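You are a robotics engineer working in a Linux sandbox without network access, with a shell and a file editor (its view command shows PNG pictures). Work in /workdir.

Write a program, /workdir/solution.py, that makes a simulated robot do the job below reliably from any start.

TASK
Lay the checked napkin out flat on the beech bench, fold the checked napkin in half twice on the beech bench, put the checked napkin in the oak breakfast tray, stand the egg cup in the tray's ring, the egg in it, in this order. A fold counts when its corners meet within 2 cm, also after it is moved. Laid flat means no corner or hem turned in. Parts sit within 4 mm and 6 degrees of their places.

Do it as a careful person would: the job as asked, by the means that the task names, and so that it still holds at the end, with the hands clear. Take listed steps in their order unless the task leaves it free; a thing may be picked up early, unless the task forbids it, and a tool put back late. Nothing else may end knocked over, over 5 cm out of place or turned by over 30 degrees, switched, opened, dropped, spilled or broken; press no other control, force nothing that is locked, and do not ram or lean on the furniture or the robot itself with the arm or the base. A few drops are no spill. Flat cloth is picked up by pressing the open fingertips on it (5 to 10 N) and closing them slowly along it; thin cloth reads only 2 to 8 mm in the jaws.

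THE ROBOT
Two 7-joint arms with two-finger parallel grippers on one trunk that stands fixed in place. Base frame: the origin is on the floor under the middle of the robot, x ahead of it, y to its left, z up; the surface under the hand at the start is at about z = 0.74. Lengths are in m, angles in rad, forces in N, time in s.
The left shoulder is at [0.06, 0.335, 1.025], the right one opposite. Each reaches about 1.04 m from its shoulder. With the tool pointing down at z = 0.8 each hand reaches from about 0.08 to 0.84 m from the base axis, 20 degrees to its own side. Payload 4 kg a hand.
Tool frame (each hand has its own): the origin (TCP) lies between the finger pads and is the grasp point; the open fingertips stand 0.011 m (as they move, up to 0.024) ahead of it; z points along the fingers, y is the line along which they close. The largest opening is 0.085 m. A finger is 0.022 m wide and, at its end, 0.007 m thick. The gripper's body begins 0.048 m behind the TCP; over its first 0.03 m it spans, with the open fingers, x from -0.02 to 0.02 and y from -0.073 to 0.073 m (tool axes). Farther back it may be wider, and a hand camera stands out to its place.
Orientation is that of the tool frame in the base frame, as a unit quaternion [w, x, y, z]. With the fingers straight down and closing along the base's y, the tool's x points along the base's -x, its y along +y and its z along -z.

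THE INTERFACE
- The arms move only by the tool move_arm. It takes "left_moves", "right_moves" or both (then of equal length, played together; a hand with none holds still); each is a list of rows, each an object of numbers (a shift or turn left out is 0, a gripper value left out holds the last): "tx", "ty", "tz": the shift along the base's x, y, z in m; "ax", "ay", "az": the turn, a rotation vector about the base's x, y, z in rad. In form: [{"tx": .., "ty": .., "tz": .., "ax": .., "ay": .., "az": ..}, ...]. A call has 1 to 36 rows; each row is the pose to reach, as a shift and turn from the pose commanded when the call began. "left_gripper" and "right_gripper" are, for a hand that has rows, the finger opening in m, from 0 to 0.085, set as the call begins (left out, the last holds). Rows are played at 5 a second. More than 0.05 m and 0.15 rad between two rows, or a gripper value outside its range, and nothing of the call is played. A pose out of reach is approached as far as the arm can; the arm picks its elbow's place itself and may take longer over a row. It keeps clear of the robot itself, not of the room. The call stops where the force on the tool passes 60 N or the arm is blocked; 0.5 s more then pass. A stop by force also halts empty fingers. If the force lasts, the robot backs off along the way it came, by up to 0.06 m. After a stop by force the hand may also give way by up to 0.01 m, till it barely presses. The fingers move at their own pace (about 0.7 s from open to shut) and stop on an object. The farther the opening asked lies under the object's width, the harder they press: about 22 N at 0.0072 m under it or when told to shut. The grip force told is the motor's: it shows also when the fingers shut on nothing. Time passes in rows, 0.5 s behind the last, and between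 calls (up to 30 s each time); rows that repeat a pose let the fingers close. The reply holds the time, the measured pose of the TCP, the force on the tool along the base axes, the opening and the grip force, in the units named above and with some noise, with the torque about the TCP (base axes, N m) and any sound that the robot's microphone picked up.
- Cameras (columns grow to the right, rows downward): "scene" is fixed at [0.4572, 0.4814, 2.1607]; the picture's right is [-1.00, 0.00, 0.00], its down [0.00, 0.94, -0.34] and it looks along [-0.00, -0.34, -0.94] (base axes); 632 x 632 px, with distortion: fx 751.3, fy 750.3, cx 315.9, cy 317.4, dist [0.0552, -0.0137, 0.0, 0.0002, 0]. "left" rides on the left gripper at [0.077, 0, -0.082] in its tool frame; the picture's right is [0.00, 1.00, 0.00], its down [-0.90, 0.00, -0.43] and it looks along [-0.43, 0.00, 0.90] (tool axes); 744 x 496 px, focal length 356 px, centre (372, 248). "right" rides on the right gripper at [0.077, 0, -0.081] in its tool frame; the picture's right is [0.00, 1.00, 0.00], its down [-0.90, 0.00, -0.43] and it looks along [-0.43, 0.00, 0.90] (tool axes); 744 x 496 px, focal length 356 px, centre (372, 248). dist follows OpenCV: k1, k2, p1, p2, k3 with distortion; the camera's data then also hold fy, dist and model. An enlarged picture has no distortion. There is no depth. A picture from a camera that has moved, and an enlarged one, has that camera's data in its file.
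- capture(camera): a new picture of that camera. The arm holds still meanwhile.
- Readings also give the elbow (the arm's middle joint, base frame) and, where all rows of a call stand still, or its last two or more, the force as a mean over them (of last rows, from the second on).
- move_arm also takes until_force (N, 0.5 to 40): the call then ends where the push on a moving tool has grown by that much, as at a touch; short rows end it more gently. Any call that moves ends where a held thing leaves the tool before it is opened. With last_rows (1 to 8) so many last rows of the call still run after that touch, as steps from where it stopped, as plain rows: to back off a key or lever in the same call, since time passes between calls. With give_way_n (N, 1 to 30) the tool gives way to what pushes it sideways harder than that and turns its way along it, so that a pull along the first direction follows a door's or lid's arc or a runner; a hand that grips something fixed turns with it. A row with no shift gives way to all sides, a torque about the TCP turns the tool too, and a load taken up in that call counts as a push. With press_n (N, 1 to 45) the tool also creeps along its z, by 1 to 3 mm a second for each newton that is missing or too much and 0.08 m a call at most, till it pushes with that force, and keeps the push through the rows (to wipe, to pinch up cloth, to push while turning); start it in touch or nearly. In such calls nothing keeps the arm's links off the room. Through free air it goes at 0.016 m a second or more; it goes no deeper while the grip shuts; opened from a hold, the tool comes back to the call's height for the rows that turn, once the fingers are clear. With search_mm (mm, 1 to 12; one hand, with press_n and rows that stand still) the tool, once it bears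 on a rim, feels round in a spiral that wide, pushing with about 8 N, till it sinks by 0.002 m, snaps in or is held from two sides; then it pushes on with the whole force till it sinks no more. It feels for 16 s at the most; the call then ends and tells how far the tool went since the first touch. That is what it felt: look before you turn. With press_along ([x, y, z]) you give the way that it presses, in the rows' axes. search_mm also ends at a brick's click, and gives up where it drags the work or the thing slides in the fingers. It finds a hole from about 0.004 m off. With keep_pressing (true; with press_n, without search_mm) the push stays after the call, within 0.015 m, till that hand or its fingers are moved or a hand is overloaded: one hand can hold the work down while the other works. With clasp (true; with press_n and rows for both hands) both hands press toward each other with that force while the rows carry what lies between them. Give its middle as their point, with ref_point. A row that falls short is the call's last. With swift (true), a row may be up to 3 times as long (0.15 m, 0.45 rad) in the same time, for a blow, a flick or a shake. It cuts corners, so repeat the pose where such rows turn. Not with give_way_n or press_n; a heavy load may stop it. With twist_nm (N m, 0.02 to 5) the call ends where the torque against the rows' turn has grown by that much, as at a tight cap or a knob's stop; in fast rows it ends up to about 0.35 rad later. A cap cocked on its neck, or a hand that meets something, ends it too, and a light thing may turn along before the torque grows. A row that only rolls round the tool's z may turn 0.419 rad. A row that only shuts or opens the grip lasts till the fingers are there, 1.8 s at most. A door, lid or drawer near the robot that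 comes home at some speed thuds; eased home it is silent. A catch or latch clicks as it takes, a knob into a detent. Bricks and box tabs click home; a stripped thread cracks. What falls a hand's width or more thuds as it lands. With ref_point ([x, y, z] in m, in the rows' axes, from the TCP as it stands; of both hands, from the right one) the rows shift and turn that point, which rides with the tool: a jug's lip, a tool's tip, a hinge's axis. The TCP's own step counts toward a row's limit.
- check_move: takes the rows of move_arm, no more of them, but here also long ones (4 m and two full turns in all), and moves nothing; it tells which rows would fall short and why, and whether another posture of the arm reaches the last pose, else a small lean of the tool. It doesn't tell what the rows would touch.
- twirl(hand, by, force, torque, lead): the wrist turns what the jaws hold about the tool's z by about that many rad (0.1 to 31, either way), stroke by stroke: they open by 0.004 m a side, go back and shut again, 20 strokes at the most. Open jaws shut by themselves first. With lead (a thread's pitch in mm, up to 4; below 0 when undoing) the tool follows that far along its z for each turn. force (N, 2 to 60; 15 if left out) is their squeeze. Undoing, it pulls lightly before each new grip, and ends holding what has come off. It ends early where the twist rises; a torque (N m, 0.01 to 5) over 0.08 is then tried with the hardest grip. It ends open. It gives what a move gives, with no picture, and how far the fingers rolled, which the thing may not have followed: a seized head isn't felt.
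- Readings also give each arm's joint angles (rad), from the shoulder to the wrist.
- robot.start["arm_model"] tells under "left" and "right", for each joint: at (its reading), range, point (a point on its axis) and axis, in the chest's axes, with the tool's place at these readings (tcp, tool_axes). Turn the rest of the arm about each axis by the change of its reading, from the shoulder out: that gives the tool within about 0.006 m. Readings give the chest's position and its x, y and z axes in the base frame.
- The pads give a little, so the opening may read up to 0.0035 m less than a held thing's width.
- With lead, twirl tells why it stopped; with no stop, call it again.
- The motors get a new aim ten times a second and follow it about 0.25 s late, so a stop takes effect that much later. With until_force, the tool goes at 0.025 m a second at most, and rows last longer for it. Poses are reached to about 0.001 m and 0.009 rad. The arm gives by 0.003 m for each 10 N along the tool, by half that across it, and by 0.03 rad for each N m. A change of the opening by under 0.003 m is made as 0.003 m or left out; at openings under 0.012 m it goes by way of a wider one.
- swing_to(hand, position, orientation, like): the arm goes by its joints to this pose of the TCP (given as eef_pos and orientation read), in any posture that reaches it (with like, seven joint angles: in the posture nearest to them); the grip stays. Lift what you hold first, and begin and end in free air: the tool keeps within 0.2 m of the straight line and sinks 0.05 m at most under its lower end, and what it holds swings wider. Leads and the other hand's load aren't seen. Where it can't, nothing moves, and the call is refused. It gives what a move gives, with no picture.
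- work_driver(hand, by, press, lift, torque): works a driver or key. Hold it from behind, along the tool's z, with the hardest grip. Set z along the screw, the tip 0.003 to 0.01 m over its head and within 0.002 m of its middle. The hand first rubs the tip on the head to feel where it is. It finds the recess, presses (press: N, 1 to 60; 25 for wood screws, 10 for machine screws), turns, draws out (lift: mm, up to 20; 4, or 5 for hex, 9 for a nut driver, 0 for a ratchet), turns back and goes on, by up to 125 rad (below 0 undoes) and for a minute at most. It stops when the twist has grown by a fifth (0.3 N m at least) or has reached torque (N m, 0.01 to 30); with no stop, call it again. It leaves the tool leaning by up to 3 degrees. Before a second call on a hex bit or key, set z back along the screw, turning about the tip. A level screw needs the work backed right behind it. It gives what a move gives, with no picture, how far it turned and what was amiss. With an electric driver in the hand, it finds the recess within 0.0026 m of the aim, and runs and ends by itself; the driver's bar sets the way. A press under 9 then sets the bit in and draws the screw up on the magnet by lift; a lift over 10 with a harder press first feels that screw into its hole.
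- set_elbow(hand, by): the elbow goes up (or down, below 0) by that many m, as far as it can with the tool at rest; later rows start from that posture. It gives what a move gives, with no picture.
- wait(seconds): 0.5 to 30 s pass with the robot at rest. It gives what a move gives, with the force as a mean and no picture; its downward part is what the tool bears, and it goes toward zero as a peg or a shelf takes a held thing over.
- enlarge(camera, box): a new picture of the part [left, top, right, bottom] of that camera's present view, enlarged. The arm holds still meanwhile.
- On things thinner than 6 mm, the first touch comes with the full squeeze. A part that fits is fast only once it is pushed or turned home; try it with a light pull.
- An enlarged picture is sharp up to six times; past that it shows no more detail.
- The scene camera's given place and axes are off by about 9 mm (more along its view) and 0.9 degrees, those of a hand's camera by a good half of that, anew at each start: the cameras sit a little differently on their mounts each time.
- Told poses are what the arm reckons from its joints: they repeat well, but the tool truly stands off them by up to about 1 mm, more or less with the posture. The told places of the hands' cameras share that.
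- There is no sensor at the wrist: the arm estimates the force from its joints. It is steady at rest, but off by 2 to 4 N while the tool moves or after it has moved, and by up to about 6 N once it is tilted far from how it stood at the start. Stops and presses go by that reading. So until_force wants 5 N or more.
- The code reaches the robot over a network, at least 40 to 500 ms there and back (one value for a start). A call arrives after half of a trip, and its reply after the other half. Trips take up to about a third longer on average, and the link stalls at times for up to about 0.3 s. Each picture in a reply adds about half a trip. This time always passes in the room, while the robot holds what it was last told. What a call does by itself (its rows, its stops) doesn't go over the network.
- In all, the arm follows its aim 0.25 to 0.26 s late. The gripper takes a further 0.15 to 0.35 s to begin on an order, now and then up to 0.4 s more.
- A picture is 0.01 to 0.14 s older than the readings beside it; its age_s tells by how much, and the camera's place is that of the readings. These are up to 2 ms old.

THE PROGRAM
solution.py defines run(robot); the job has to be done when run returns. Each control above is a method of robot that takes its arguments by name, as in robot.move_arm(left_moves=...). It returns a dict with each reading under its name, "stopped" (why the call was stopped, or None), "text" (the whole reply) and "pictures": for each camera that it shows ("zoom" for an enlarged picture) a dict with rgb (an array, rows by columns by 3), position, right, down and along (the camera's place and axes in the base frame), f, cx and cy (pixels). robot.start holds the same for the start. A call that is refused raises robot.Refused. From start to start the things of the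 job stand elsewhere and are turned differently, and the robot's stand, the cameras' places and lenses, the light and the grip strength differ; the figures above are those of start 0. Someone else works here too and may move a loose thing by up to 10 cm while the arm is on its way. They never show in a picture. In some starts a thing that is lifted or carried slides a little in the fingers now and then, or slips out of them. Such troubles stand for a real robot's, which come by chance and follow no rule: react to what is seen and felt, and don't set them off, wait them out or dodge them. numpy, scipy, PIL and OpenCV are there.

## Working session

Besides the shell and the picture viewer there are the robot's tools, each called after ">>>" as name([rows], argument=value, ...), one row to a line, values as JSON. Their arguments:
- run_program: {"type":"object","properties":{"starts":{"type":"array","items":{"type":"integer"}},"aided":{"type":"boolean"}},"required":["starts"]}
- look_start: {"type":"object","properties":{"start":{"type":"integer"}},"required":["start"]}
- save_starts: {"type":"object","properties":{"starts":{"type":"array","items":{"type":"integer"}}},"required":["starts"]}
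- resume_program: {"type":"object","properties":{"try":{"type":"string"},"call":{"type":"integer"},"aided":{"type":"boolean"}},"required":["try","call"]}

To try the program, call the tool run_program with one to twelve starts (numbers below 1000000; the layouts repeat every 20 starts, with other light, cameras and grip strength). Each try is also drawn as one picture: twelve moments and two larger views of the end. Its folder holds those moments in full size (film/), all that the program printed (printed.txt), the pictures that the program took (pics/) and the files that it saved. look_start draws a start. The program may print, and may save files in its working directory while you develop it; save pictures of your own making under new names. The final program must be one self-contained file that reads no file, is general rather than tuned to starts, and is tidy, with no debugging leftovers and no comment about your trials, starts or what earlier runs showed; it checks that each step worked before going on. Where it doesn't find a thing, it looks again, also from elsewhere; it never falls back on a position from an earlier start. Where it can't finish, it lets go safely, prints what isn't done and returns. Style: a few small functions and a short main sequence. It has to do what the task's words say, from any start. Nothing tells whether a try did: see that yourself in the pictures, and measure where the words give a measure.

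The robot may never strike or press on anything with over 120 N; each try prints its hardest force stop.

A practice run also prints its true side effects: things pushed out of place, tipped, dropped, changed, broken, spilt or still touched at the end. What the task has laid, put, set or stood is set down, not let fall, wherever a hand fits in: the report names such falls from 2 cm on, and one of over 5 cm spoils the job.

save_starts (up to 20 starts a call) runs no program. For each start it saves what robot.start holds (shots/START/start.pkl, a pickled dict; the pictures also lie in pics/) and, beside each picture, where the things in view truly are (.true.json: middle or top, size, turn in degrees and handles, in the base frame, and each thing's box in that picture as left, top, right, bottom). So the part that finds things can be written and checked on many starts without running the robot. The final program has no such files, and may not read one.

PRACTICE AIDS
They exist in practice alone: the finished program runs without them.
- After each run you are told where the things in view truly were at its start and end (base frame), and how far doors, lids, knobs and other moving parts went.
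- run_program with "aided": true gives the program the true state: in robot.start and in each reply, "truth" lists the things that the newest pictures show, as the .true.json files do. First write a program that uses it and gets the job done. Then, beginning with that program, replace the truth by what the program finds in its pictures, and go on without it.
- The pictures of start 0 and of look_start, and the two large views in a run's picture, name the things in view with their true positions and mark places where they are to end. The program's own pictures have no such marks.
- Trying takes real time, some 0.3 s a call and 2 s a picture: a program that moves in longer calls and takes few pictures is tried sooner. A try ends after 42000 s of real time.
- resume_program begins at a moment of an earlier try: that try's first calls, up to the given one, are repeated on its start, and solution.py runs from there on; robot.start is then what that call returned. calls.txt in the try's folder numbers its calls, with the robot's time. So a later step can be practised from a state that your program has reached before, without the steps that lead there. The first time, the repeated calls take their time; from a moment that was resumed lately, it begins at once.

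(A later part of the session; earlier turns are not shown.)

```bash
cd /workdir; cat dev/p3_fold.py; cat dev/p4_egg.py
```

```text
# ---------------------------------------------------------------- folding the napkin

GATHER = 0.039                  # opening of the jaws for the pinch that starts the first fold
INSET = 0.016                   # from an edge to the middle of a finger that pinches it
JUT = 0.0195                    # how far the doubled napkin's end is carried past the inside of the tray's rim
LAP = 0.0105                    # how far the second fold is to lap over; lifting it by its crease takes that back
ROLL = [(0.017, 0.05, 0.2), (0.052, 0.05, -0.3), (0.11, 0.038, -0.5), (0.19, 0.03, -0.5), (0.29, 0.032, -0.3)]


def edge_near(view, xy, inward):
    """The point of the outline that lies from xy along `inward`."""
    edge = view.edge[norm(view.edge - xy) < 0.032]
    if not len(edge):
        raise Trouble('an edge is not where it was')
    return xy + np.median((edge - xy) @ inward) * inward


def middle_spots(arms, site, cloth, edges):
    """Spots at two opposite edges, on the line between the stripes that halves them; the jaws shut along the edges."""
    spots, reds, ways = {}, {}, {h: along(b.xy - a.xy) for h, (a, b) in edges.items()}
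    for hand, (a, b) in edges.items():
        way, middle = ways[hand], (a.xy + b.xy) / 2
        spots[hand] = spot(hand, middle + INSET * left_of(way), bearing(-left_of(way)), np.pi)
        reds[hand] = cloth.stripe_phase(middle, way) * way
        if not can_pinch(site, hand, spots[hand]):
            raise Trouble('the napkin lies out of reach')
    to_red = CHECK / 4 * np.sign((reds['left'] + reds['right']) @ way) * way
    spots = {h: moved(p, reds[h] - to_red) for h, p in spots.items()}
    for hand, view in close_look(arms, spots).items():
        way, inward = ways[hand], left_of(ways[hand])
        xy = edge_near(view, spots[hand][:2], inward)
        spots[hand][:2] = xy + view.stripe_phase(xy + to_red, way) * way + INSET * inward
    return spots


def fold_once(arms, site, cloth):
    """Lift the flat napkin by the middles of two hems and lay it down doubled, one end just over the tray's rim."""
    near_left, near_right, far_right, far_left = cloth.four_tips()
    site.find_tray(arms)
    pinch(arms, middle_spots(arms, site, cloth, {'left': (far_left, near_left), 'right': (near_right, far_right)}), GATHER)
    drape(arms, site.in_tray(PLACE + 0.08, JUT - (TRAY[1] + NAPKIN) / 2), unit(site.tray.turn), HALVES, ledge=0.022)
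    release(arms, HANDS)


def stroke_off(arms, opening, way, path):
    """Open the left hand a little and take it away along `way`, which lays down the edge that it held."""
    arms.still(['left'], 2, opening)
    arms.go({'left': [raised(moved(arms.aim['left'], on * way), up) for on, up in path]}, step=0.015)


def clamp_end(arms, p, way):
    """Put one finger of the left hand under the end that juts over the rim, and shut the other on it from above."""
    before = moved(p, -0.035 * way)
    arms.travel({'left': raised(before, 0.05), 'right': parked('right')}, 0.04)
    for _ in range(2):
        arms.go({'left': [before, before, p]}, step=0.015, rest=1)
        arms.go({'left': raised(p, 0.003)}, 0.0, rest=2)
        if arms.holds('left'):
            return
        arms.go({'left': [raised(p, 0.003), raised(before, 0.003)]}, 0.04, step=0.01)
    raise Trouble('the end of the napkin is not in the jaws')


def see_strip(arms, site):
    """The part of the doubled napkin that lies flat beside the tray."""
    middle = site.in_tray(PLACE, -0.32)
    pic = arms.look_at(middle, 0.3, 'left')
    cv2.fillConvexPoly(pic['free'], project(pic, lifted(rectangle(TRAY + 0.1, site.tray), BENCH)).astype(np.int32), 0)
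    return see_napkin(pic, middle, 0.25)


def roll_over(arms, rim, end, under):
    """Roll the held end from the rim to the other end, and on until its stripes lie over those seen `under` it."""
    way, heading = along(end - rim), arms.aim['left'][3]
    path = ROLL + [(norm(end - rim) - 0.02, 0.028, -0.15)]
    arms.go({'left': [pose(rim + on * way, height, heading, lean * way) for on, height, lean in path]}, step=0.025, rest=1)
    xy = end - 0.1 * way
    shift = np.subtract(*(view.stripe_phase(xy, way, (0, 0.07)) for view in (near_view(arms, 'left', xy, 0.004), under)))
    print('pred', mm(wrap(shift - CHECK / 2, 0.002, CHECK)))
    arms.go({'left': moved(arms.aim['left'], max(0, LAP - wrap(shift - CHECK / 2, 0.002, CHECK)) * way)}, step=0.008)
    if not arms.holds('left'):
        raise Trouble('the napkin slipped')
    stroke_off(arms, 0.012, way, [(0.015, 0.002), (0.04, 0.006), (0.045, 0.05)])


def fold_again(arms, site, cloth):
    """Take the doubled napkin by the end on the rim and roll that end over, low down, onto the other one."""
    near_left, near_right, far_right, far_left = cloth.box()
    way = along(near_right + far_right - near_left - far_left)
    end = near_right + 0.035 * left_of(way)
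    rim, watch = end + depth_in(TRAY, site.tray, end) * way, pose(end - (0.03, 0), 0.11)
    arms.travel({'left': pose(rim - (0.05, 0), 0.08), 'right': watch})
    jut, under = jut_past(arms.look('left'), rim, -way), near_view(arms, 'right', end - 0.04 * way)
    end = edge_near(under, end, -way)
    print('jut', mm(jut))
    if not 0.007 < jut < 0.026:
        raise Trouble('the end of the napkin does not jut over the rim')
    clamp_end(arms, pose(rim + min(0.009, 0.021 - jut) * way, 0.029, bearing(left_of(way)), way), way)
    roll_over(arms, rim, end, under)
    arms.travel({'left': parked('left')})
    arms.travel({'right': watch})
    lap = (edge_near(near_view(arms, 'right', end), end, -way) - end) @ way
    print('lap', mm(lap))
    if lap > 0.018:
        raise Trouble('the second fold reaches too far')


def carry(arms, site, cloth):
    """Take the folded napkin by the middle of its last fold and draw it over the rim into the tray."""
    near_left, _, _, far_left = cloth.box()
    way, into = left_of(along(far_left - near_left)), left_of(unit(site.tray.turn))
    p = spot('left', (near_left + far_left) / 2, bearing(far_left - near_left))
    p[:2] = edge_near(close_look(arms, {'left': p})['left'], p[:2], -way) - 0.01 * way
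    pinch(arms, {'left': p}, 0.032, 0.012)
    end = pose(site.in_tray(PLACE, NAPKIN / 4 - 0.013), 0.016, site.tray.turn, -0.2 * into)
    arms.go({'left': [raised(moved(p, 0.03 * way), 0.044), raised(moved(end, -0.03 * into), 0.034), end]}, step=0.025)
    stroke_off(arms, 0.016, into, [(0.008, 0.004), (0.022, 0.03), (0.022, 0.08)])


def lies_folded(cloth, size, slack):
    """Whether the napkin fills a rectangle of this size, with at most `slack` sticking out."""
    box = cloth.box()
    sides = norm(box[[3, 1]] - box[0])
    excess = sides - size
    return cloth.whole and excess.max() < slack and excess.min() > -0.03 and cloth.area > 0.9 * sides.prod()


# ---------------------------------------------------------------- the egg cup and the egg

CLEAR = 0.072                   # height over the bench at which a carried thing's foot clears the egg
SEEN = 0.8                      # match from which a circle is believed
IN_CUP = TRAY_FLOOR + 0.02      # height of the egg's foot in the cup


def floor_at(site, xy):
    return BOARD[2] if depth_in(BOARD, site.board, xy) > -0.003 else TRAY_FLOOR if depth_in(TRAY, site.tray, xy) > 0 else BENCH


def search(arms, site, thing, guess):
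    """Roughly where a round thing stands; where it is not near the guess, the rest of the bench is looked over."""
    for xy in (guess, site.board.xy, site.middle, site.tray.xy, site.board.xy + (0.2, 0), site.board.xy + (0, -0.15)):
        seen = find_circle(arms.look_at(xy, 0.24), thing, xy, 0.2, floor_at(site, xy))
        if seen.match > SEEN:
            return seen.xy
    raise Trouble(f'the {thing.name} is not in sight')


def standing_back(p):
    """The pose from which the camera looks nearly straight down on what is under p."""
    return moved(p, -(0.055 + 0.04 * norm(p[4:])) * unit(p[3]))


def stance(hand, xy, lean):
    """A pose over xy with this lean, from which the hand can look and go down; None if it has none."""
    for heading in bearing(xy - shoulder(hand)[:2]) + SIDE[hand] * np.array([0, -0.5, 0.5, -1, 1, -1.5]):
        p = pose(xy, CLEAR + 0.028, heading, lean * unit(heading))
        if all(reaches(hand, q, 0.012) for q in (p, raised(p, -CLEAR), standing_back(p))):
            return p


def carrier(start, goal):
    """The hand that can carry a thing upright from start to goal with the least lean, and that lean."""
    for lean in np.arange(0, 0.8, 0.03):
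        for hand in HANDS:
            if all(stance(hand, xy, lean) is not None for xy in (start, goal)):
                return hand, lean
    raise Trouble('no hand reaches both places')


def sight(arms, hand, p, thing, floor):
    """Where a round thing near p stands, as seen from straight above."""
    for _ in range(3):
        arms.travel({hand: standing_back(p)}, None)
        seen = find_circle(arms.look(hand), thing, p[:2], 0.11, floor)
        if seen.match < SEEN:
            break
        if norm(seen.xy - p[:2]) < 0.015:
            return seen.xy
        p = np.r_[seen.xy, p[2:]]
    raise Trouble(f'the {thing.name} is not where it was')


def grasp(arms, site, hand, p, thing):
    """Take the thing near p and lift it; gives the height of the fingertips over its foot."""
    arms.travel({h: standing_back(p) if h == hand else parked(h) for h in HANDS})
    xy = sight(arms, hand, p, thing, floor_at(site, p[:2]))
    floor, hold, width = floor_at(site, xy), thing.hold + 0.011 * norm(p[4:]), 2 * thing.radius
    low = np.r_[xy, floor + hold, p[3:]]
    if not reaches(hand, low):
        raise Trouble(f'the {thing.name} was moved')
    arms.go({hand: np.r_[xy, p[2:]]}, width + 0.021, rest=2)
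    arms.go({hand: low}, until_force=9)
    seen = find_circle(arms.look(hand), thing, xy, 0.03, floor)
    if norm(arms.aim[hand][:3] - low[:3]) > 0.005 or seen.match < 0.4 or norm(seen.xy - xy) > 0.007:
        raise Trouble(f'the {thing.name} is not between the fingers')
    arms.go({hand: low}, width + 0.008)
    arms.still([hand], 3, width - 0.008)
    arms.go({hand: [raised(low, 0.02), raised(low, BENCH + CLEAR - floor)]}, step=0.02)
    if not arms.holds(hand):
        raise Trouble(f'the {thing.name} is not in the hand')
    return hold


def lower(arms, hand, xy, height):
    """Lower the held thing at xy until it is borne. Gives how far over that height the fingertips then stand."""
    low = np.r_[xy, height, arms.aim[hand][3:]]
    arms.go({hand: [np.r_[xy, arms.aim[hand][2:]], raised(low, 0.028)]}, step=0.02, rest=2)
    arms.go({hand: raised(low, -0.01)}, step=0.003, until_force=5)
    return arms.aim[hand][2] - height


def let_go(arms, hand):
    width = arms.opening(hand)
    for more in (0.004, 0.018):
        arms.still([hand], 2, min(OPEN, width + more))
    arms.lift([hand], 0.08)


def set_aside(arms, site):
    """Bring the hands up, and stand what one of them holds at the free place. Gives that place, if one did."""
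    arms.go({h: raised(p, max(0, BENCH + 0.1 - p[2])) for h, p in arms.aim.items()}, step=0.025)
    xy = site.middle - (0.08, 0)
    for hand in filter(arms.holds, HANDS):
        arms.travel({hand: np.r_[xy, arms.aim[hand][2:]]}, None)
        lower(arms, hand, xy, BENCH + 0.02)
        let_go(arms, hand)
        return xy


def stand_in(arms, site, thing, holder, goal, foot, known=None):
    """Stand the thing in its holder near goal. Gives where the hand let go of it.

    `known` is such a place for the holder itself; it is truer than sight as long as the two agree.
    """
    start = site.board.xy
    for _ in range(6):
        try:
            start = search(arms, site, thing, start)
            hand, lean = carrier(start, goal)
            hold = grasp(arms, site, hand, stance(hand, start, lean), thing)
            over = stance(hand, goal, lean)
            goal = sight(arms, hand, over, holder, TRAY_FLOOR)
            if not arms.holds(hand):
                raise Trouble(f'the {thing.name} slipped')
            xy = known if known is not None and norm(known - goal) < 0.004 else goal
            if lower(arms, hand, xy, foot + hold) > thing.early:
                raise Trouble(f'the {thing.name} is borne too high')
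            placed, start = arms.aim[hand][:2], goal
            let_go(arms, hand)
            if norm(sight(arms, hand, np.r_[goal, over[2:]], thing, foot) - goal) > 0.006:
                raise Trouble(f'the {thing.name} does not sit in the {holder.name}')
            return placed
        except Trouble as trouble:
            print(f'placing the {thing.name}:', trouble)
            aside = set_aside(arms, site)
            start = start if aside is None else aside
    raise Trouble(f'the {thing.name} would not go into the {holder.name}')
```

```bash
cd /workdir; cat dev/log.py; echo ------; cat dev/x35.py; echo -----; cat dev/x10.py; echo -----; cat dev/sv.py; echo ----; cat dev/lp.py; ls runs | tail -30; du -sh runs; df -h . | tail -1
```

```text
# ================= DEV
import time, json, pickle, traceback
class Logged:
    def __init__(s, robot, limit=400):
        s.r = robot; s.start = robot.start; s.Refused = robot.Refused; s.n = 0; s.t0 = time.time(); s.log = open('log.txt', 'w'); s.limit = limit; s.held = False
        s.truth = {t['name'] + ('' if 'centre' in t else ' top'): t for t in robot.start.get('truth') or []}; s.t = robot.start['time_s']; s.tb = s.t
    def __getattr__(s, name):
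        def call(**k):
            if s.t - s.tb > s.limit: raise SystemError('time limit')
            r = getattr(s.r, name)(**k); s.n += 1; s.t = r.get('time_s') or s.t
            extra = [l for l in r['text'].split('\n') if not l.startswith(('left_', 'right_', 'chest', 'time_s', 'left joints', 'right joints', 'stopped in'))]
            fr = [f.name for f in traceback.extract_stack()[:-1] if f.filename.endswith('solution.py') and f.name not in ('play', 'run', 'wrapped')]
            args = {a: (len(v) if isinstance(v, list) and a.endswith('moves') else v) for a, v in k.items()}
            s.log.write(f"[{s.n}] {'>'.join(fr[-3:])} t={s.t} real={time.time()-s.t0:.0f} {args} {(r.get('stopped') or '')[:90]} " + ' | '.join(f"{h[0]} {r[h+'_eef_pos']} F{r[h+'_contact_force']} o{r[h+'_opening']} g{r[h+'_grip_force']} q7 {r[h+'_joint angles'][6]}" for h in HANDS if h+'_eef_pos' in r) + str(extra if 'left_eef_pos' in r and extra else '') + '\n')
            if 'left_eef_pos' in r and (extra or r.get('stopped') and 'seat' not in fr): print(f'  [{s.n}]', fr[-3:], (r.get('stopped') or '')[:70], extra)
            held = any(r.get(h + '_grip_force', 0) > 8 and r[h + '_opening'] > 0.03 for h in HANDS)
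            for t in r.get('truth') or []:
                key = t['name'] + ('' if 'centre' in t else ' top'); old = s.truth.get(key); s.truth[key] = t
                if t['name'] == 'checked napkin': s.log.write(f"      NAPKIN {(np.array(t['own_corners'])*1000).round().astype(int).tolist()} {t['lies_open']} {t['top_z']}\n")
                elif old and 'centre' in t and norm(np.subtract(old['centre'], t['centre'])) > 0.003 and not s.held and not held: print(f'  [{s.n}] MOVED', key, old['centre'], t['centre'], t.get('tilt'))
            s.log.flush(); s.held = held if 'left_eef_pos' in r else s.held
            return r
        return call
    def nap(s, tag=''):
        t = s.truth.get('checked napkin')
        if not t: print(f'[{s.n}] t={s.t}', tag); return
        K = np.array(t['own_corners']); D = norm(K[:, None] - K)
        sides = (norm(K - np.roll(K, 1, 0)) * 1000).round().astype(int).tolist()
        print(f'[{s.n}] t={s.t}', tag, (K * 1000).round().astype(int).tolist(), 'sides', sides, f'max {D.max()*1000:.0f}', t['lies_open'], t['top_z'])

def traced(name, after=None):
    f = globals()[name]
    def wrapped(*a, **k):
        if not after: print('  >', name)
        out = f(*a, **k)
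        if after: after(out)
        return out
    globals()[name] = wrapped

def describe(c):
    tips = c.four_tips(); s = f'seen {c.area/NAPKIN**2:.2f}'
    if tips and c.area > 0.85 * NAPKIN ** 2:
        xy = np.array([t.xy for t in tips]); s += f' m{min(t.match for t in tips):.2f} {(norm(xy-np.roll(xy,-1,0))*1000).round().astype(int).tolist()} h{min(c.hem_match(a,b) for a,b in zip(tips,tips[1:]+tips[:1])):.2f}'
    t = R.truth.get('checked napkin')
    if t and t['lies_open'] > 0.85: k = K(); s += f" | {t['lies_open']} {(norm(k - np.roll(k, 1, 0)) * 1000).round().astype(int).tolist()} {t['top_z']}"
    print(f'[{R.n}] t={R.t:.0f}', s.replace(', ', ' '), end=' ')

def begin(robot, limit=400):
    global R, START
    import os
    R = Logged(robot, limit); START = int(os.getcwd().split('start')[-1]) if 'start' in os.getcwd() else 0
    traced('survey', describe)
    for n in ('fetch',): traced(n)
    return R

def slot():
    import os
    for k in range(200):
        try: os.mkdir(f'/workdir/dev/lock/{k}'); return k
        except FileExistsError: pass

SITES = {100: ((0.5, 0.321, 0.007), (0.404, -0.342, 0)), 89: ((0.455, 0.272, 0.014), (0.342, -0.404, -0.04)), 114: ((0.399, 0.371, 0), (0.302, -0.287, -0.14)), 80: ((0.506, 0.321, 0.007), (0.404, -0.341, 0))}
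def resumed(robot, tray=None, board=None, limit=400):
    begin(robot, limit)
    if tray is None and START in SITES: tray, board = SITES[START]
    r = R.wait(seconds=0.5)
    if r['left_opening'] < 0.03 or r['right_opening'] < 0.03: Arms.swing = lambda *a: None
    R.start = dict(r, pictures={h: R.capture(camera=h)['pictures'][h] for h in HANDS})
    if tray is None:
        arms = Arms(R); site = Site(arms); print('site', [tuple(np.r_[f.xy, f.turn].round(3).tolist()) for f in (site.tray, site.board)]); return arms, site
    site = Site.__new__(Site); it = iter([Frame(np.array(f[:2]), f[2], 1) for f in (tray, board)])
    globals()['locate'], keep = (lambda *a: next(it)), locate
    arms = Arms(R); site.__init__(arms); globals()['locate'] = keep
    return arms, site

def K():
    if "checked napkin" not in R.truth: R.truth["checked napkin"] = dict(own_corners=np.zeros((4, 3)), lies_open=0, top_z=0)
    return np.array(R.truth['checked napkin']['own_corners'])

def rel(tag, arms=None):
    k = K(); m = k.mean(0)
    if arms or norm(k[:, None] - k).max() < 0.1:
        c = np.array(R.truth['checked napkin'].get('centre', m)); d = along(c[:2] - m[:2]); a = bearing(d) + np.pi / 4
        k = (k - m) @ np.array([[*unit(a), 0], [*left_of(unit(a)), 0], [0, 0, 1]]).T + m
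    print(f'[{R.n}]', tag, mm(k - np.r_[m[:2], BENCH]), f'max {norm(k[:, None] - k).max()*1000:.0f}', 'top', mm(R.truth['checked napkin']['top_z'] - BENCH), mm(m[:2]) if not arms else '')

def mm(v): return str((np.array(v) * 1000).round().astype(int).tolist()).replace(', ', ' ').replace('] [', '|').replace('[[', '[').replace(']]', ']')

def zoom(hands=HANDS):
    for h in hands: R.enlarge(camera=h, box=[252, 190, 492, 380])


def tell(tag, arms, K0):
    print(f'[{R.n}]', tag, mm(K() - K0), [arms.opening(h) for h in HANDS])
------

def spreadness(tag, cloth):
    k = K(); b = cloth.box(); s = norm(b[[3, 1]] - b[0]); tips = [cloth.tip_near(xy, 0.05) for xy in b]
    pairs = sorted(norm(k[:, None] - k)[np.triu_indices(4, 1)] * 1000)
    print(f'{tag} box {mm(s)} fill {cloth.area / s.prod():.2f} match', [t and round(float(t.match), 2) for t in tips], 'pairs', np.round(pairs[:2] if pairs[-1] > 200 else pairs[-1:]).astype(int).tolist(), mm(k - [0, 0, BENCH]))

def run(robot):
    arms, site = resumed(robot); V.update(short=0.007)
    if norm(K()[0] - K()[3]) > 0.1 and norm(K()[0] - K()[1]) > 0.1:
        cloth = survey(arms, site, site.middle)
        fold_once(arms, site, cloth); print('tray', mm(site.tray.xy), round(site.tray.turn, 3), R.truth['oak breakfast tray']['centre'])
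    cloth = see_strip(arms, site); spreadness('FOLD 1', cloth)
    fold_again(arms, site, cloth)
    cloth = survey(arms, site, site.in_tray(PLACE, -0.39), 0.26); spreadness('FOLD 2', cloth)
    carry(arms, site, cloth); print('carried')
    cloth = survey(arms, site, site.in_tray(PLACE, 0), 0.26); spreadness('TRAY', cloth)
-----

def retake(arms, holds, v):
    way = unit(np.pi); o = 0.036
    arms.travel({h: raised(p, 0.07) for h, p in holds.items()}); zoom()
    if v == 0:
        arms.go({h: raised(p, 0.03) for h, p in holds.items()}, o); arms.go({h: raised(p, -0.001) for h, p in holds.items()}, step=0.015)
        for g in (0.018, 0): arms.still(HANDS, 1, g)
    else:
        spots = {h: moved(p, 0.008 * way) - [0, 0, 0.001, 0, *(0.12 * way)] for h, p in holds.items()}
        arms.go({h: raised(p, 0.03) for h, p in spots.items()}, o); arms.go(spots, step=0.015)
        shut(arms, HANDS, o, {h: -way for h in HANDS})
    arms.lift(HANDS, 0.02, 0.0, 0.01); zoom(); rel(f'retaken {v}', arms)
    if not all(map(arms.holds, HANDS)): raise Trouble('missed')

def spreadness(tag, cloth):
    k = K(); b = cloth.box(); s = norm(b[[3, 1]] - b[0])
    pairs = sorted(norm(k[:, None] - k)[np.triu_indices(4, 1)] * 1000)
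    print(f'  {tag} box {(s * 1000).round()} fill {cloth.area / s.prod():.2f} at {b.mean(0).round(3)} pairs {np.round(pairs[:2] if pairs[-1] > 200 else pairs[-1:]).astype(int).tolist()}', str(((k - k.mean(0)) * 1000).round().astype(int).tolist()).replace(', ', ' '), R.truth['checked napkin']['top_z'])

def run(robot):
    arms = Arms(begin(robot, 370)); site = Site(arms)
    L = [80, 81, 82, 89, 90, 94, 87, 102, 114, 101, 110, 100]; k = L.index(START) if START in L else 0
    V['pinch'], V['end'] = [('across', 'press'), ('across', 'lean'), ('diag', 'press'), ('along', 'press')][k % 4]
    V['bare'], V['roll'] = [(0.007, 0.25), (0.009, 0.2), (0.006, 0.3)][k % 3]
    print('variant', *V.values())
    folds, steps, view, n = 0, [], (np.array([0.6, site.y - 0.3]), 0.46), k // 2
    try:
        while True:
            cloth = survey(arms, site, *view)
            if folds: spreadness(f'FOLD {folds}', cloth)
            try:
                if folds >= 2:
                    if norm(K()[:, None] - K()).max() > 0.07: return
                    n += 1; retake(arms, holds, n % 2); folds += 1
                    if folds % 2:
                        ahead = -unit(site.tray.turn); end = site.napkin_place() + 0.072 * ahead; view = (site.napkin_place(), 0.24)
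                        drape(arms, end, ahead, SHORT * [1, 1, 0] + [0, 0.006, 0])
                    else:
                        view = ((site.near + 0.14, site.y + 0.04), 0.24)
                        drape(arms, np.array([site.near + 0.06, site.y + 0.04]), unit(np.pi), HALVES * [1, 1, 0] + [0, 0.0, 0])
                    holds = dict(arms.aim); release(arms, HANDS)
                elif folds == 1 and lies_folded(cloth, (NAPKIN, NAPKIN / 2), 0.02) and cloth.four_tips():
                    holds = fold_again(arms, site, cloth); folds, view = 2, ((site.near + 0.14, site.y + 0.04), 0.24)
                elif lies_flat(cloth):
                    folds, view = 1, (site.middle + (0, 0.03), 0.36); fold_once(arms, site, cloth)
                else:
                    folds, view = 0, (site.middle, 0.46); spread(arms, site, cloth, steps); print('  ', steps[-1])
            except Trouble as trouble:
                print('TROUBLE', trouble); set_down(arms, site)
                if folds >= 2: return
    except (Trouble, SystemError) as e: print('END', e)
-----
"""sv.py cols half kind runs... : draw the pictures taken by function `kind` in these runs"""
import sys,re; sys.path.insert(0,'/workdir/dev')
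from t1 import *
def shots(run,kind):
    fs=[f for f in sorted(glob.glob(f'/workdir/runs/{run}/pics/*.png')) if '/000_' not in f]
    L=open(f'/workdir/runs/{run}/log.txt').read().split('\n'); out=[]
    ms=[(re.match(r"\[(\d+)\] (\S*) .*'camera': '(\w+)'",l),i) for i,l in enumerate(L)]; ms=[(m,i) for m,i in ms if m]
    for (m,i),f in zip(ms,fs):
        if re.search(kind,m[2]): out.append((f,int(m[1]),np.array(eval(L[i+1].split('NAPKIN ')[1].split(']]')[0]+']]'))/1000 if 'NAPKIN' in L[i+1] else None))
    return out
if __name__=='__main__':
    cols,half,kind=int(sys.argv[1]),float(sys.argv[2]),sys.argv[3]; ims=[]; sl=eval('slice(%s)'%os.environ.get('N','99')); SZ=int(os.environ.get('SZ',300))
    for run in sys.argv[4:]:
        for f,n,K in shots(run,kind)[sl]:
            if 'scene' in f: continue
            p=cal(f); c=see_napkin(p,centre_of(p),half)
            if not c: continue
            im=draw(c,f"{run.replace('_start','s')} [{n}] {f[-12:-4]}",SZ)
            if K is not None:
                for j,k in enumerate(K): cv2.putText(im,str(j),tuple(int(SZ*(1-v/(2*half)))+d for v,d in zip((k[:2]-c.top.origin)[::-1],(-3,4))),0,0.4,(0,255,0),1)
            ims.append(im)
    save(ims,'/tmp/a.png',cols)
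----
"""lp.py nruns idx,idx,.. [w] : the middle of some of the last pictures of the last runs"""
import glob, sys
from PIL import Image
nr=int(sys.argv[1]); idx=eval('['+sys.argv[2]+']'); w=int(sys.argv[3]) if len(sys.argv)>3 else 280
runs=sorted(glob.glob('runs/*'))[-nr:]
W=Image.new('RGB',(w*len(idx),w*nr))
for a,r in enumerate(runs):
    fs=sorted(glob.glob(r+'/pics/*.png'))
    for b,i in enumerate(idx):
        if -i>len(fs): continue
        im=Image.open(fs[i]).convert('RGB')
        if 'zoom' not in fs[i]: im=im.crop((172,0,572,400))
        W.paste(im.resize((w,w)).point(lambda v:min(255,int(v*1.3))),(w*b,w*a))
W.save('/tmp/a.png')
162_start100
163_start100
164_start100
165_start100
166_start100
167_start100
168_start100
169_start89
170_start114
171_start80
172_start100
173_start100
174_start100
175_start100
176_start100
177_start100
178_start100
179_start100
180_start100
181_start89
182_start114
183_start100
184_start80
185_start89
186_start114
187_start89
188_start114
189_start114
190_start114
191_start89
1.5G	runs
/dev/vda        252G  3.1G   79G   4% /
```

```bash
cd /workdir; sed -n '/^Hold = /,$p' dev/p3_v2.py | head -120; ls runs | awk -F_ '{print $1}' | uniq -c | awk '$1>3'
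```

```text
Hold = namedtuple('Hold', 'spots way shift full merit')


def hem_holds(site, cloth):
    """The ways in which both hands can take a hem near its ends, the jaws shutting along it."""
    for hem in cloth.hems():
        length = norm(hem.ends[1] - hem.ends[0])
        places = [(xy + 0.034 * sense * way + 0.016 * left_of(way), left_of(way))
                  for xy, way, sense in zip(hem.ends, hem.ways, (hem.sense, -hem.sense))]
        for side in (1, -1):
            (left, inward), (right, _) = places[::side]
            line = left - right
            spots = {h: spot(h, xy, wrap(bearing(across), bearing(line) - np.pi / 2, np.pi)) for h, (xy, across) in zip(HANDS, places[::side])}
            if line[1] > -0.04 and all(can_pinch(site, h, p) for h, p in spots.items()):
                full = length > 0.335
                yield Hold(spots, np.sign(inward @ left_of(line)), side * max(0, NAPKIN - length) / 2, full,
                           hem.clean + 2 * full + 10 * min(length, 0.36) + line[1])


def hang_flat(arms, site, hold):
    """Lift the napkin by a hem and lay it down like a curtain, the same face up."""
    line = hold.spots['left'][:2] - hold.spots['right'][:2]
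    pinch(arms, hold.spots, 0.04, {h: -SIDE[h] * along(line) for h in HANDS})
    end = site.middle + (hold.way * (NAPKIN / 2 - 0.015), hold.shift)
    drape(arms, end, np.array([hold.way, 0]), CURTAIN * [1, 1, hold.way < 0], norm(line) - 0.04)


def smoothing_strokes(site, cloth):
    """For a napkin that lies nearly flat: strokes that draw its two worst corners out to where they belong."""
    tips = cloth.four_tips()
    if not tips or cloth.area < 0.9 * NAPKIN ** 2:
        return None
    a, b, c, d = max((tips, tips[2:] + tips[:2]), key=lambda t: t[2].match + t[3].match + 20 * norm(t[2].xy - t[3].xy))
    if min(c.match, d.match) < 0.62 or norm(c.xy - d.xy) < 0.97 * NAPKIN:
        return None
    way = along(d.xy - c.xy)
    strokes = {}
    for hand, (tip, mate, inward) in zip(HANDS, sorted([(a, d, -way), (b, c, way)], key=lambda t: -t[0].xy[1])):
        start = tip.xy + 0.014 * (inward - left_of(way))
        end = mate.xy + (NAPKIN - 0.009) * left_of(way) + 0.01 * inward
        strokes[hand] = [spot(hand, xy, bearing(way), np.pi) for xy in (start, end)]
        if norm(end - start) > 0.06 or min(site.room(start), site.room(end)) < 0.014:
            return None
    return strokes


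def smooth(arms, strokes):
    arms.travel({h: raised(s[0], 0.03) for h, s in strokes.items()}, 0.0)
    arms.go({h: s[0] for h, s in strokes.items()})
    arms.still(strokes, 3, press_n=4)
    arms.go({h: arms.aim[h] + np.r_[(s[1] - s[0])[:2], 0, 0, 0, 0] for h, s in strokes.items()}, step=0.01, press_n=4)
    arms.lift(strokes, 0.05)


def lies_flat(cloth):
    tips = cloth.four_tips()
    if not tips or min(t.match for t in tips) < 0.55:
        return False
    xy = np.array([t.xy for t in tips])
    return (abs(norm(xy - np.roll(xy, 1, 0)) / NAPKIN - 1).max() < 0.03 and abs(norm(xy[0] - xy[2]) - norm(xy[1] - xy[3])) < 0.014
            and min(cloth.hem_match(a, b) for a, b in zip(tips, tips[1:] + tips[:1])) > 0.3)


def spread(arms, site, cloth, steps):
    """One more step toward a flat napkin; `steps` names those before it, and this one is added."""
    strokes = smoothing_strokes(site, cloth)
    hold = max(hem_holds(site, cloth), key=lambda h: h.merit, default=None)
    hung = [step for step in steps if step != 'smooth']
    if strokes and steps[-2:] != ['smooth'] * 2:
        steps.append('smooth')
        smooth(arms, strokes)
    elif hold and (hold.full or hung[-2:] != ['part hem'] * 2) and (len(hung) < 5 or 'corner' in hung[-5:]):
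        steps.append('hem' if hold.full else 'part hem')
        hang_flat(arms, site, hold)
    else:
        steps.append('corner')
        open_out(arms, site, cloth)


# ---------------------------------------------------------------- folding the napkin

GATHER = 0.039                  # opening of the jaws for the pinch that starts a fold
INSET = 0.016                   # from an edge to the middle of a finger that pinches it
COVER = 0.011


def trued(view, p, to_red, inset, depths=(0.008, 0.038)):
    """The spot p at an edge, set by a close view: `inset` from the edge, and `to_red` beside a red stripe's middle."""
    inward = -unit(p[3])
    edge = view.edge[norm(view.edge - p[:2]) < 0.032]
    if not len(edge):
        raise Trouble('an edge is not where it was')
    xy, way = p[:2] + np.median((edge - p[:2]) @ inward) * inward, -left_of(inward)
    return np.r_[xy + view.stripe_phase(xy + to_red, way, depths) * way + inset * inward, p[2:]]


def middle_spots(arms, site, cloth, edges):
    """Spots at two opposite edges, on the line between the stripes that halves them; the jaws shut along the edges.

    Also gives the step from that line to the middle of the red stripe beside it.
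    """
    spots, reds = {}, {}
    for hand, (a, b) in edges.items():
        way, middle = along(b.xy - a.xy), (a.xy + b.xy) / 2
        spots[hand] = spot(hand, middle + INSET * left_of(way), bearing(-left_of(way)))
        reds[hand] = cloth.stripe_phase(middle, way) * way
        if not can_pinch(site, hand, spots[hand]):
            raise Trouble('the napkin lies out of reach')
    to_red = CHECK / 4 * np.sign((reds['left'] + reds['right']) @ way) * way
    apart = max(0, 0.3 - 1.5 * norm(spots['left'][:2] - spots['right'][:2]))
    spots = {h: moved(p, reds[h] - to_red) - np.r_[0, 0, 0, 0, apart * unit(p[3])] for h, p in spots.items()}
    return {h: trued(view, spots[h], to_red, INSET) for h, view in close_look(arms, spots).items()}, to_red


def fold_once(arms, site, cloth):
    """Lift the flat napkin by the middles of two hems and lay it down doubled, the fold at the far side."""
    near_left, near_right, far_right, far_left = cloth.four_tips()
    pinch(arms, middle_spots(arms, site, cloth, {'left': (far_left, near_left), 'right': (near_right, far_right)})[0], GATHER)
    drape(arms, np.array([site.napkin_place()[0] + NAPKIN / 4, site.y]), unit(0), HALVES)

      6 004
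      6 005
      8 006
     12 027
     12 035
      8 062
     12 063
     12 064
     12 065
```

```bash
cd /workdir; for r in runs/065_*; do echo "== $r $(ls $r/pics | wc -l)"; cut -c1-150 $r/printed.txt | head -22; done
```

```text
== runs/065_start100 0
variant along press 0.006 0.3
[6] t=12 seen 0.27    corner
[31] t=68 seen 0.60   [38] ['pinch', 'lift', 'go'] stopped in row 3 (left hand): the held thing left the tool; the comman []
TROUBLE stopped in row 3 (left hand): the held thing left the tool; the commanded pose is now the measured one
[45] t=96 seen 0.60    hem
[61] t=134 seen 0.92 m0.24 [316 350 377 366] h-0.03 | 0.92 [354 294 364 375] 0.762    smooth
[68] t=152 seen 0.92 m0.67 [334 348 372 364] h-0.47 | 0.93 [351 309 366 372] 0.761    smooth
[77] t=170 seen 0.97 | 0.92 [330 365 365 372] 0.756    hem
[93] t=207 seen 0.97 m0.71 [373 371 354 371] h0.77 | 0.97 [372 375 369 353] 0.75    smooth
[100] t=224 seen 0.99 m0.81 [369 378 375 374] h0.78 | 1.0 [377 370 375 374] 0.745 [116] t=258 seen 0.51   FOLD 1 box [384. 192.] fill 0.96 at [0.519 0
bare 2.0 edge 4.1 bare 2.7 edge 7.9 bare 2.4 edge 11.0 bare 6.0 edge 12.8 
   up [[18 23] [11 27] [-13 27] [-20 22]] [0.0019, 0.0019]
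TROUBLE the pinch took one layer only
[151] t=305 seen 0.49   FOLD 1 box [369. 192.] fill 0.96 at [0.52  0.037] pairs [7, 15] [[-181 -1 3] [-183 4 -1] [186 5 -1] [177 -7 -1]] 0.756
bare 0.4 edge 4.9 bare 0.3 edge 10.2 bare 3.2 edge 14.3 bare 4.0 edge 17.3 TROUBLE the lower hem does not show
[171] t=331 seen 0.48   FOLD 1 box [379. 202.] fill 0.88 at [0.518 0.055] pairs [6, 15] [[-170 1 2] [-172 6 -1] [176 1 -1] [165 -9 -1]] 0.757
END time limit
== runs/065_start101 0
variant across lean 0.007 0.25
[6] t=13 seen 0.32    corner
[31] t=74 seen 0.49   [39] ['hang_flat', 'drape', 'go'] stopped in row 17 (left hand): the held thing left the tool; the comma []
TROUBLE stopped in row 17 (left hand): the held thing left the tool; the commanded pose is now the measured one
[46] t=116 seen 0.18    corner
[71] t=177 seen 0.46   [79] ['hang_flat', 'drape', 'go']  ['right hand out of reach, approached as far as the arm can: row 12 (row 12: joint 7 at its 
TROUBLE a hand fell short of its place
  [80] ['set_down', 'go']  ['right hand out of reach, approached as far as the arm can: row 1 (row 1: joint 7 at its end (1 is at the shoulder); short
END a hand fell short of its place
== runs/065_start102 0
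variant along press 0.009 0.2
[6] t=12 seen 0.26    corner
[31] t=71 seen 0.50    part hem
[47] t=112 seen 0.87 | 0.86 [270 351 358 324] 0.765    part hem
[63] t=156 seen 0.79    hem
[79] t=197 seen 0.86    part hem
[95] t=234 seen 0.82    corner
[121] t=296 seen 0.65 TROUBLE a pinch took no cloth
[135] t=328 seen 0.65    hem
[151] t=368 seen 0.89 | 0.89 [328 363 330 327] 0.757 END time limit
== runs/065_start110 0
variant diag press 0.009 0.2
[6] t=12 seen 0.26    corner
[31] t=72 seen 0.58   [38] ['pinch', 'lift', 'go'] stopped in row 3 (right hand): the held thing left the tool; the comma []
TROUBLE stopped in row 3 (right hand): the held thing left the tool; the commanded pose is now the measured one
[42] t=102 seen 0.59   [50] ['hang_flat', 'drape', 'go'] stopped in row 18 (left hand): the held thing left the tool; the comma []
TROUBLE stopped in row 18 (left hand): the held thing left the tool; the commanded pose is now the measured one
[57] t=145 seen 0.18   [76] ['pinch', 'lift', 'go'] stopped in row 3 (left hand): the held thing left the tool; the comman []
TROUBLE stopped in row 3 (left hand): the held thing left the tool; the commanded pose is now the measured one
[83] t=212 seen 0.18    corner
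[108] t=278 seen 0.54   [117] ['hang_flat', 'drape', 'go'] stopped in row 8 (right hand): the held thing left the tool; the comma []
TROUBLE stopped in row 8 (right hand): the held thing left the tool; the commanded pose is now the measured one
[124] t=323 seen 0.29 END time limit
== runs/065_start114 0
variant across press 0.006 0.3
[6] t=13 seen 0.30    corner
[31] t=76 seen 0.57    hem
[47] t=119 seen 0.97 m0.21 [370 349 375 368] h0.20 | 0.96 [341 371 370 376] 0.757    smooth
[54] t=136 seen 0.98 m0.27 [383 366 376 370] h0.15 | 0.98 [357 369 371 376] 0.755    smooth
[61] t=151 seen 0.99 m0.76 [379 373 375 372] h0.74 | 1.0 [366 372 374 376] 0.75 [77] t=186 seen 0.51   FOLD 1 box [379. 192.] fill 0.97 at [0.506 0.07
bare -0.4 edge 6.3 bare 0.4 edge 13.3 bare 0.5 edge 19.6 bare 1.9 edge 25.5 TROUBLE the lower hem does not show
[95] t=210 seen 0.50   FOLD 1 box [380. 192.] fill 0.96 at [0.507 0.093] pairs [3, 5] [[-179 3 1] [-184 3 -1] [181 -2 0] [182 -5 1]] 0.75
bare 0.3 edge 5.1 bare 0.5 edge 12.8 bare 0.6 edge 19.4 bare 10.3 edge 28.4 
   up [[30 11] [19 18] [-10 26] [-13 29]] [0.002, 0.0035]
[125] t=257 seen 0.27   FOLD 2 box [197. 200.] fill 0.94 at [0.458 0.079] pairs [27] [[-17 -8 2] [7 3 -4] [8 3 -1] [2 1 2]] 0.767
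[137] retaken 1 [563, -10, 744] [[-15 -8 3] [8 4 -3] [9 4 -1] [0 -2 2]] max 27 0.25 0.773 [0.002, 0.0025]
[143] t=289 seen 0.29   FOLD 3 box [209. 209.] fill 0.92 at [0.453 0.384] pairs [33] [[-14 -10 -1] [11 11 -7] [10 6 7] [-5 -7 0]] 0.772
[153] retaken 0 [543, 296, 754] [[-12 -9 -1] [13 14 -7] [11 8 7] [-12 -13 0]] max 37 0.24 0.782 [0.0015, 0.002]
[161] t=321 seen 0.34   FOLD 4 box [206. 331.] fill 0.70 at [0.468 0.135] pairs [2, 75] [[-3 -131 2] [-33 124 -3] [39 139 -3] [-2 -132 4]] 0.774
== runs/065_start80 0
variant across press 0.007 0.25
[6] t=12 seen 0.27   [15] ['spread', 'open_out', 'go'] stopped in row 27 (right hand): the held thing left the tool; the comm []
TROUBLE stopped in row 27 (right hand): the held thing left the tool; the commanded pose is now the measured one
[19] t=42 seen 0.23    corner
[44] t=97 seen 0.46    part hem
[60] t=137 seen 0.95 m0.03 [338 340 379 370] h-0.90 | 0.94 [367 338 330 376] 0.767    smooth
[67] t=155 seen 1.02 m0.00 [367 364 375 386] h-0.38 | 0.96 [372 353 350 372] 0.749   [71] ['spread', 'smooth', 'go']  ['right hand out of reach, appro
   smooth
[74] t=170 seen 1.00 | 0.96 [366 362 348 372] 0.749    hem
[90] t=211 seen 0.97 m0.03 [373 354 366 364] h0.01 | 0.96 [368 367 349 359] 0.756    smooth
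[97] t=228 seen 0.99 m0.63 [372 363 371 374] h0.80 | 0.98 [374 365 364 370] 0.753 [115] t=268 seen 0.50   FOLD 1 box [381. 191.] fill 0.97 at [0.524 0
bare 0.7 edge 5.7 bare 1.3 edge 11.4 bare 1.3 edge 18.5 bare 1.0 edge 25.7 TROUBLE the lower hem does not show
[133] t=292 seen 0.50   FOLD 1 box [381. 193.] fill 0.95 at [0.522 0.042] pairs [6, 13] [[-180 -9 0] [-182 -3 0] [178 1 3] [186 10 -3]] 0.756
bare 0.3 edge 5.7 bare -0.0 edge 13.9 bare -0.2 edge 21.7 bare 2.8 edge 27.2 TROUBLE the lower hem does not show
[153] t=320 seen 0.50   FOLD 1 box [380. 194.] fill 0.95 at [0.519 0.069] pairs [7, 13] [[-180 -2 0] [-182 5 0] [176 -5 3] [185 3 -3]] 0.756
bare 0.5 edge 6.7 bare -0.2 edge 14.2 bare 1.2 edge 21.4 bare -0.1 edge 29.4 TROUBLE the lower hem does not show
[173] t=348 seen 0.48   FOLD 1 box [380. 193.] fill 0.92 at [0.518 0.096] pairs [7, 13] [[-178 1 0] [-181 7 0] [176 -9 3] [184 0 -3]] 0.756
bare 1.3 edge 7.6 bare 1.5 edge 13.5 bare 6.4 edge 14.8 END time limit
== runs/065_start81 0
variant across lean 0.009 0.2
[6] t=13 seen 0.32   [15] ['spread', 'open_out', 'go'] stopped in row 13 (right hand): the held thing left the tool; the comm []
TROUBLE stopped in row 13 (right hand): the held thing left the tool; the commanded pose is now the measured one
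[21] t=48 seen 0.46    corner
[46] t=110 seen 0.62    hem
[60] t=150 seen 0.97 | 0.96 [367 338 354 364] 0.759    hem
[74] t=189 seen 0.97 m0.02 [375 362 368 346] h0.47 | 0.95 [368 337 358 363] 0.753    hem
[88] t=227 seen 0.91 m0.20 [377 372 371 336] h-0.68 | 0.89 [369 315 361 362] 0.761    hem
[102] t=266 seen 0.98 m0.08 [376 361 379 332] h-0.82 | 0.97 [350 374 360 332] 0.761    smooth
[111] t=287 seen 0.98 m0.16 [358 367 382 335] h-0.56 | 0.97 [360 352 367 337] 0.759   [119] ['hang_flat', 'drape', 'go'] stopped in row 21 (left hand)
TROUBLE stopped in row 21 (left hand): the held thing left the tool; the commanded pose is now the measured one
[126] t=330 seen 0.16 END time limit
== runs/065_start82 0
variant diag press 0.006 0.3
[6] t=12 seen 0.26    corner
[31] t=68 seen 0.61 TROUBLE a pinch took no cloth
[45] t=101 seen 0.61   [54] ['hang_flat', 'drape', 'go'] stopped in row 18 (right hand): the held thing left the tool; the comm []
TROUBLE stopped in row 18 (right hand): the held thing left the tool; the commanded pose is now the measured one
[63] t=148 seen 0.69 TROUBLE a pinch took no cloth
[79] t=183 seen 0.70 TROUBLE a pinch took no cloth
[95] t=217 seen 0.70    hem
[111] t=255 seen 0.97 | 0.97 [359 355 321 354] 0.756    corner
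[136] t=308 seen 0.49 TROUBLE a pinch took no cloth
[150] t=341 seen 0.51   [157] ['pinch', 'lift', 'go'] stopped in row 3 (right hand): the held thing left the tool; the comma []
TROUBLE stopped in row 3 (right hand): the held thing left the tool; the commanded pose is now the measured one
END time limit
== runs/065_start87 0
variant diag press 0.007 0.25
[6] t=12 seen 0.28   [26] ['pinch', 'lift', 'go'] stopped in row 3 (left hand): the held thing left the tool; the comman []
TROUBLE stopped in row 3 (left hand): the held thing left the tool; the commanded pose is now the measured one
[33] t=77 seen 0.31    corner
[58] t=137 seen 0.47    corner
[83] t=200 seen 0.40   [90] ['pinch', 'lift', 'go'] stopped in row 3 (right hand): the held thing left the tool; the comma []
TROUBLE stopped in row 3 (right hand): the held thing left the tool; the commanded pose is now the measured one
[97] t=234 seen 0.41   [106] ['hang_flat', 'drape', 'go'] stopped in row 19 (right hand): the held thing left the tool; the comm []
TROUBLE stopped in row 19 (right hand): the held thing left the tool; the commanded pose is now the measured one
[113] t=275 seen 0.72 TROUBLE a pinch took no cloth
[129] t=304 seen 0.72    hem
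[145] t=345 seen 0.96 | 0.96 [363 339 346 362] 0.753   [152] ['pinch', 'lift', 'go'] stopped in row 3 (right hand): the held thing left the tool; the 
TROUBLE stopped in row 3 (right hand): the held thing left the tool; the commanded pose is now the measured one
END time limit
== runs/065_start89 0
variant along press 0.007 0.25
[7] t=23 seen 0.32    corner
[32] t=89 seen 0.63   [39] ['pinch', 'lift', 'go'] stopped in row 3 (right hand): the held thing left the tool; the comma []
TROUBLE stopped in row 3 (right hand): the held thing left the tool; the commanded pose is now the measured one
[46] t=121 seen 0.63   [53] ['pinch', 'lift', 'go'] stopped in row 3 (right hand): the held thing left the tool; the comma []
TROUBLE stopped in row 3 (right hand): the held thing left the tool; the commanded pose is now the measured one
[58] t=148 seen 0.62    hem
[74] t=189 seen 0.97 m0.76 [360 363 375 365] h0.80 | 0.96 [360 361 366 378] 0.749    smooth
[81] t=206 seen 0.99 m0.77 [379 373 371 369] h0.82 | 0.99 [372 377 372 374] 0.747 [99] t=246 seen 0.50   FOLD 1 box [381. 191.] fill 0.97 at [ 0.504 -
bare -0.4 edge 4.1 bare -0.3 edge 11.5 bare -0.2 edge 19.6 bare -0.1 edge 27.5 TROUBLE the lower hem does not show
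[117] t=273 seen 0.50   FOLD 1 box [380. 191.] fill 0.96 at [ 0.506 -0.016] pairs [4, 6] [[-180 -1 2] [-185 1 -1] [180 0 -1] [183 -1 1]] 0.752
bare -0.0 edge 2.6 bare -0.7 edge 9.4 bare -0.2 edge 17.0 bare -0.2 edge 24.5 TROUBLE the lower hem does not show
[135] t=301 seen 0.50   FOLD 1 box [380. 192.] fill 0.96 at [0.506 0.014] pairs [5, 6] [[-180 -2 2] [-185 0 -1] [180 2 -1] [184 1 1]] 0.752
bare 0.3 edge 3.5 bare -0.3 edge 10.5 bare -0.2 edge 16.5 bare 0.5 edge 23.5 TROUBLE the lower hem does not show
[155] t=332 seen 0.49   FOLD 1 box [381. 190.] fill 0.95 at [0.509 0.044] pairs [5, 6] [[-180 -2 2] [-185 0 -1] [180 2 -1] [184 1 1]] 0.752
bare -0.3 edge 5.9 bare -0.3 edge 13.0 bare 10.0 edge 31.3 
   up [[31 8] [19 11] [-21 13] [-31 15]] [0.0016, 0.0024]
END time limit
== runs/065_start90 0
variant across press 0.009 0.2
[6] t=12 seen 0.27 TROUBLE a pinch took no cloth
[20] t=45 seen 0.29    corner
[45] t=108 seen 0.60    hem
[61] t=149 seen 0.98 m0.51 [357 363 376 351] h-0.52 | 0.97 [362 358 358 374] 0.752    hem
[77] t=190 seen 0.95 m0.25 [374 330 372 354] h-0.22 | 0.95 [314 368 356 357] 0.758    smooth
[86] t=210 seen 0.99 m0.04 [364 349 380 364] h-0.17 | 0.98 [340 352 365 349] 0.754    smooth
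[95] t=234 seen 0.99 m0.06 [373 348 377 367] h-0.06 | 0.99 [340 366 366 345] 0.76    hem
[111] t=278 seen 0.91 m0.00 [350 339 350 374] h-0.42 | 0.9 [341 341 321 336] 0.765    hem
[127] t=319 seen 0.99 | 0.98 [345 368 363 333] 0.751    hem
[143] t=361 seen 0.93 | 0.93 [343 347 367 339] 0.763 END time limit
== runs/065_start94 0
variant across lean 0.006 0.3
[6] t=12 seen 0.30    corner
[31] t=72 seen 0.51   [38] ['pinch', 'lift', 'go'] stopped in row 3 (left hand): the held thing left the tool; the comman []
TROUBLE stopped in row 3 (left hand): the held thing left the tool; the commanded pose is now the measured one
[45] t=103 seen 0.51   [52] ['pinch', 'lift', 'go'] stopped in row 3 (left hand): the held thing left the tool; the comman []
TROUBLE stopped in row 3 (left hand): the held thing left the tool; the commanded pose is now the measured one
[57] t=130 seen 0.51    corner
[82] t=184 seen 0.39   [90] ['hang_flat', 'drape', 'go']  ['left hand out of reach, approached as far as the arm can: row 7 (row 7: joint 7 at its end
TROUBLE a hand fell short of its place
  [91] ['set_down', 'go']  ['left hand out of reach, approached as far as the arm can: row 1 (row 1: joint 7 at its end (1 is at the shoulder); short 
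END a hand fell short of its placels: cannot access 'runs/065_start100/pics': No such file or directory
ls: cannot access 'runs/065_start101/pics': No such file or directory
ls: cannot access 'runs/065_start102/pics': No such file or directory
ls: cannot access 'runs/065_start110/pics': No such file or directory
ls: cannot access 'runs/065_start114/pics': No such file or directory
ls: cannot access 'runs/065_start80/pics': No such file or directory
ls: cannot access 'runs/065_start81/pics': No such file or directory
ls: cannot access 'runs/065_start82/pics': No such file or directory
ls: cannot access 'runs/065_start87/pics': No such file or directory
ls: cannot access 'runs/065_start89/pics': No such file or directory
ls: cannot access 'runs/065_start90/pics': No such file or directory
ls: cannot access 'runs/065_start94/pics': No such file or directory
```

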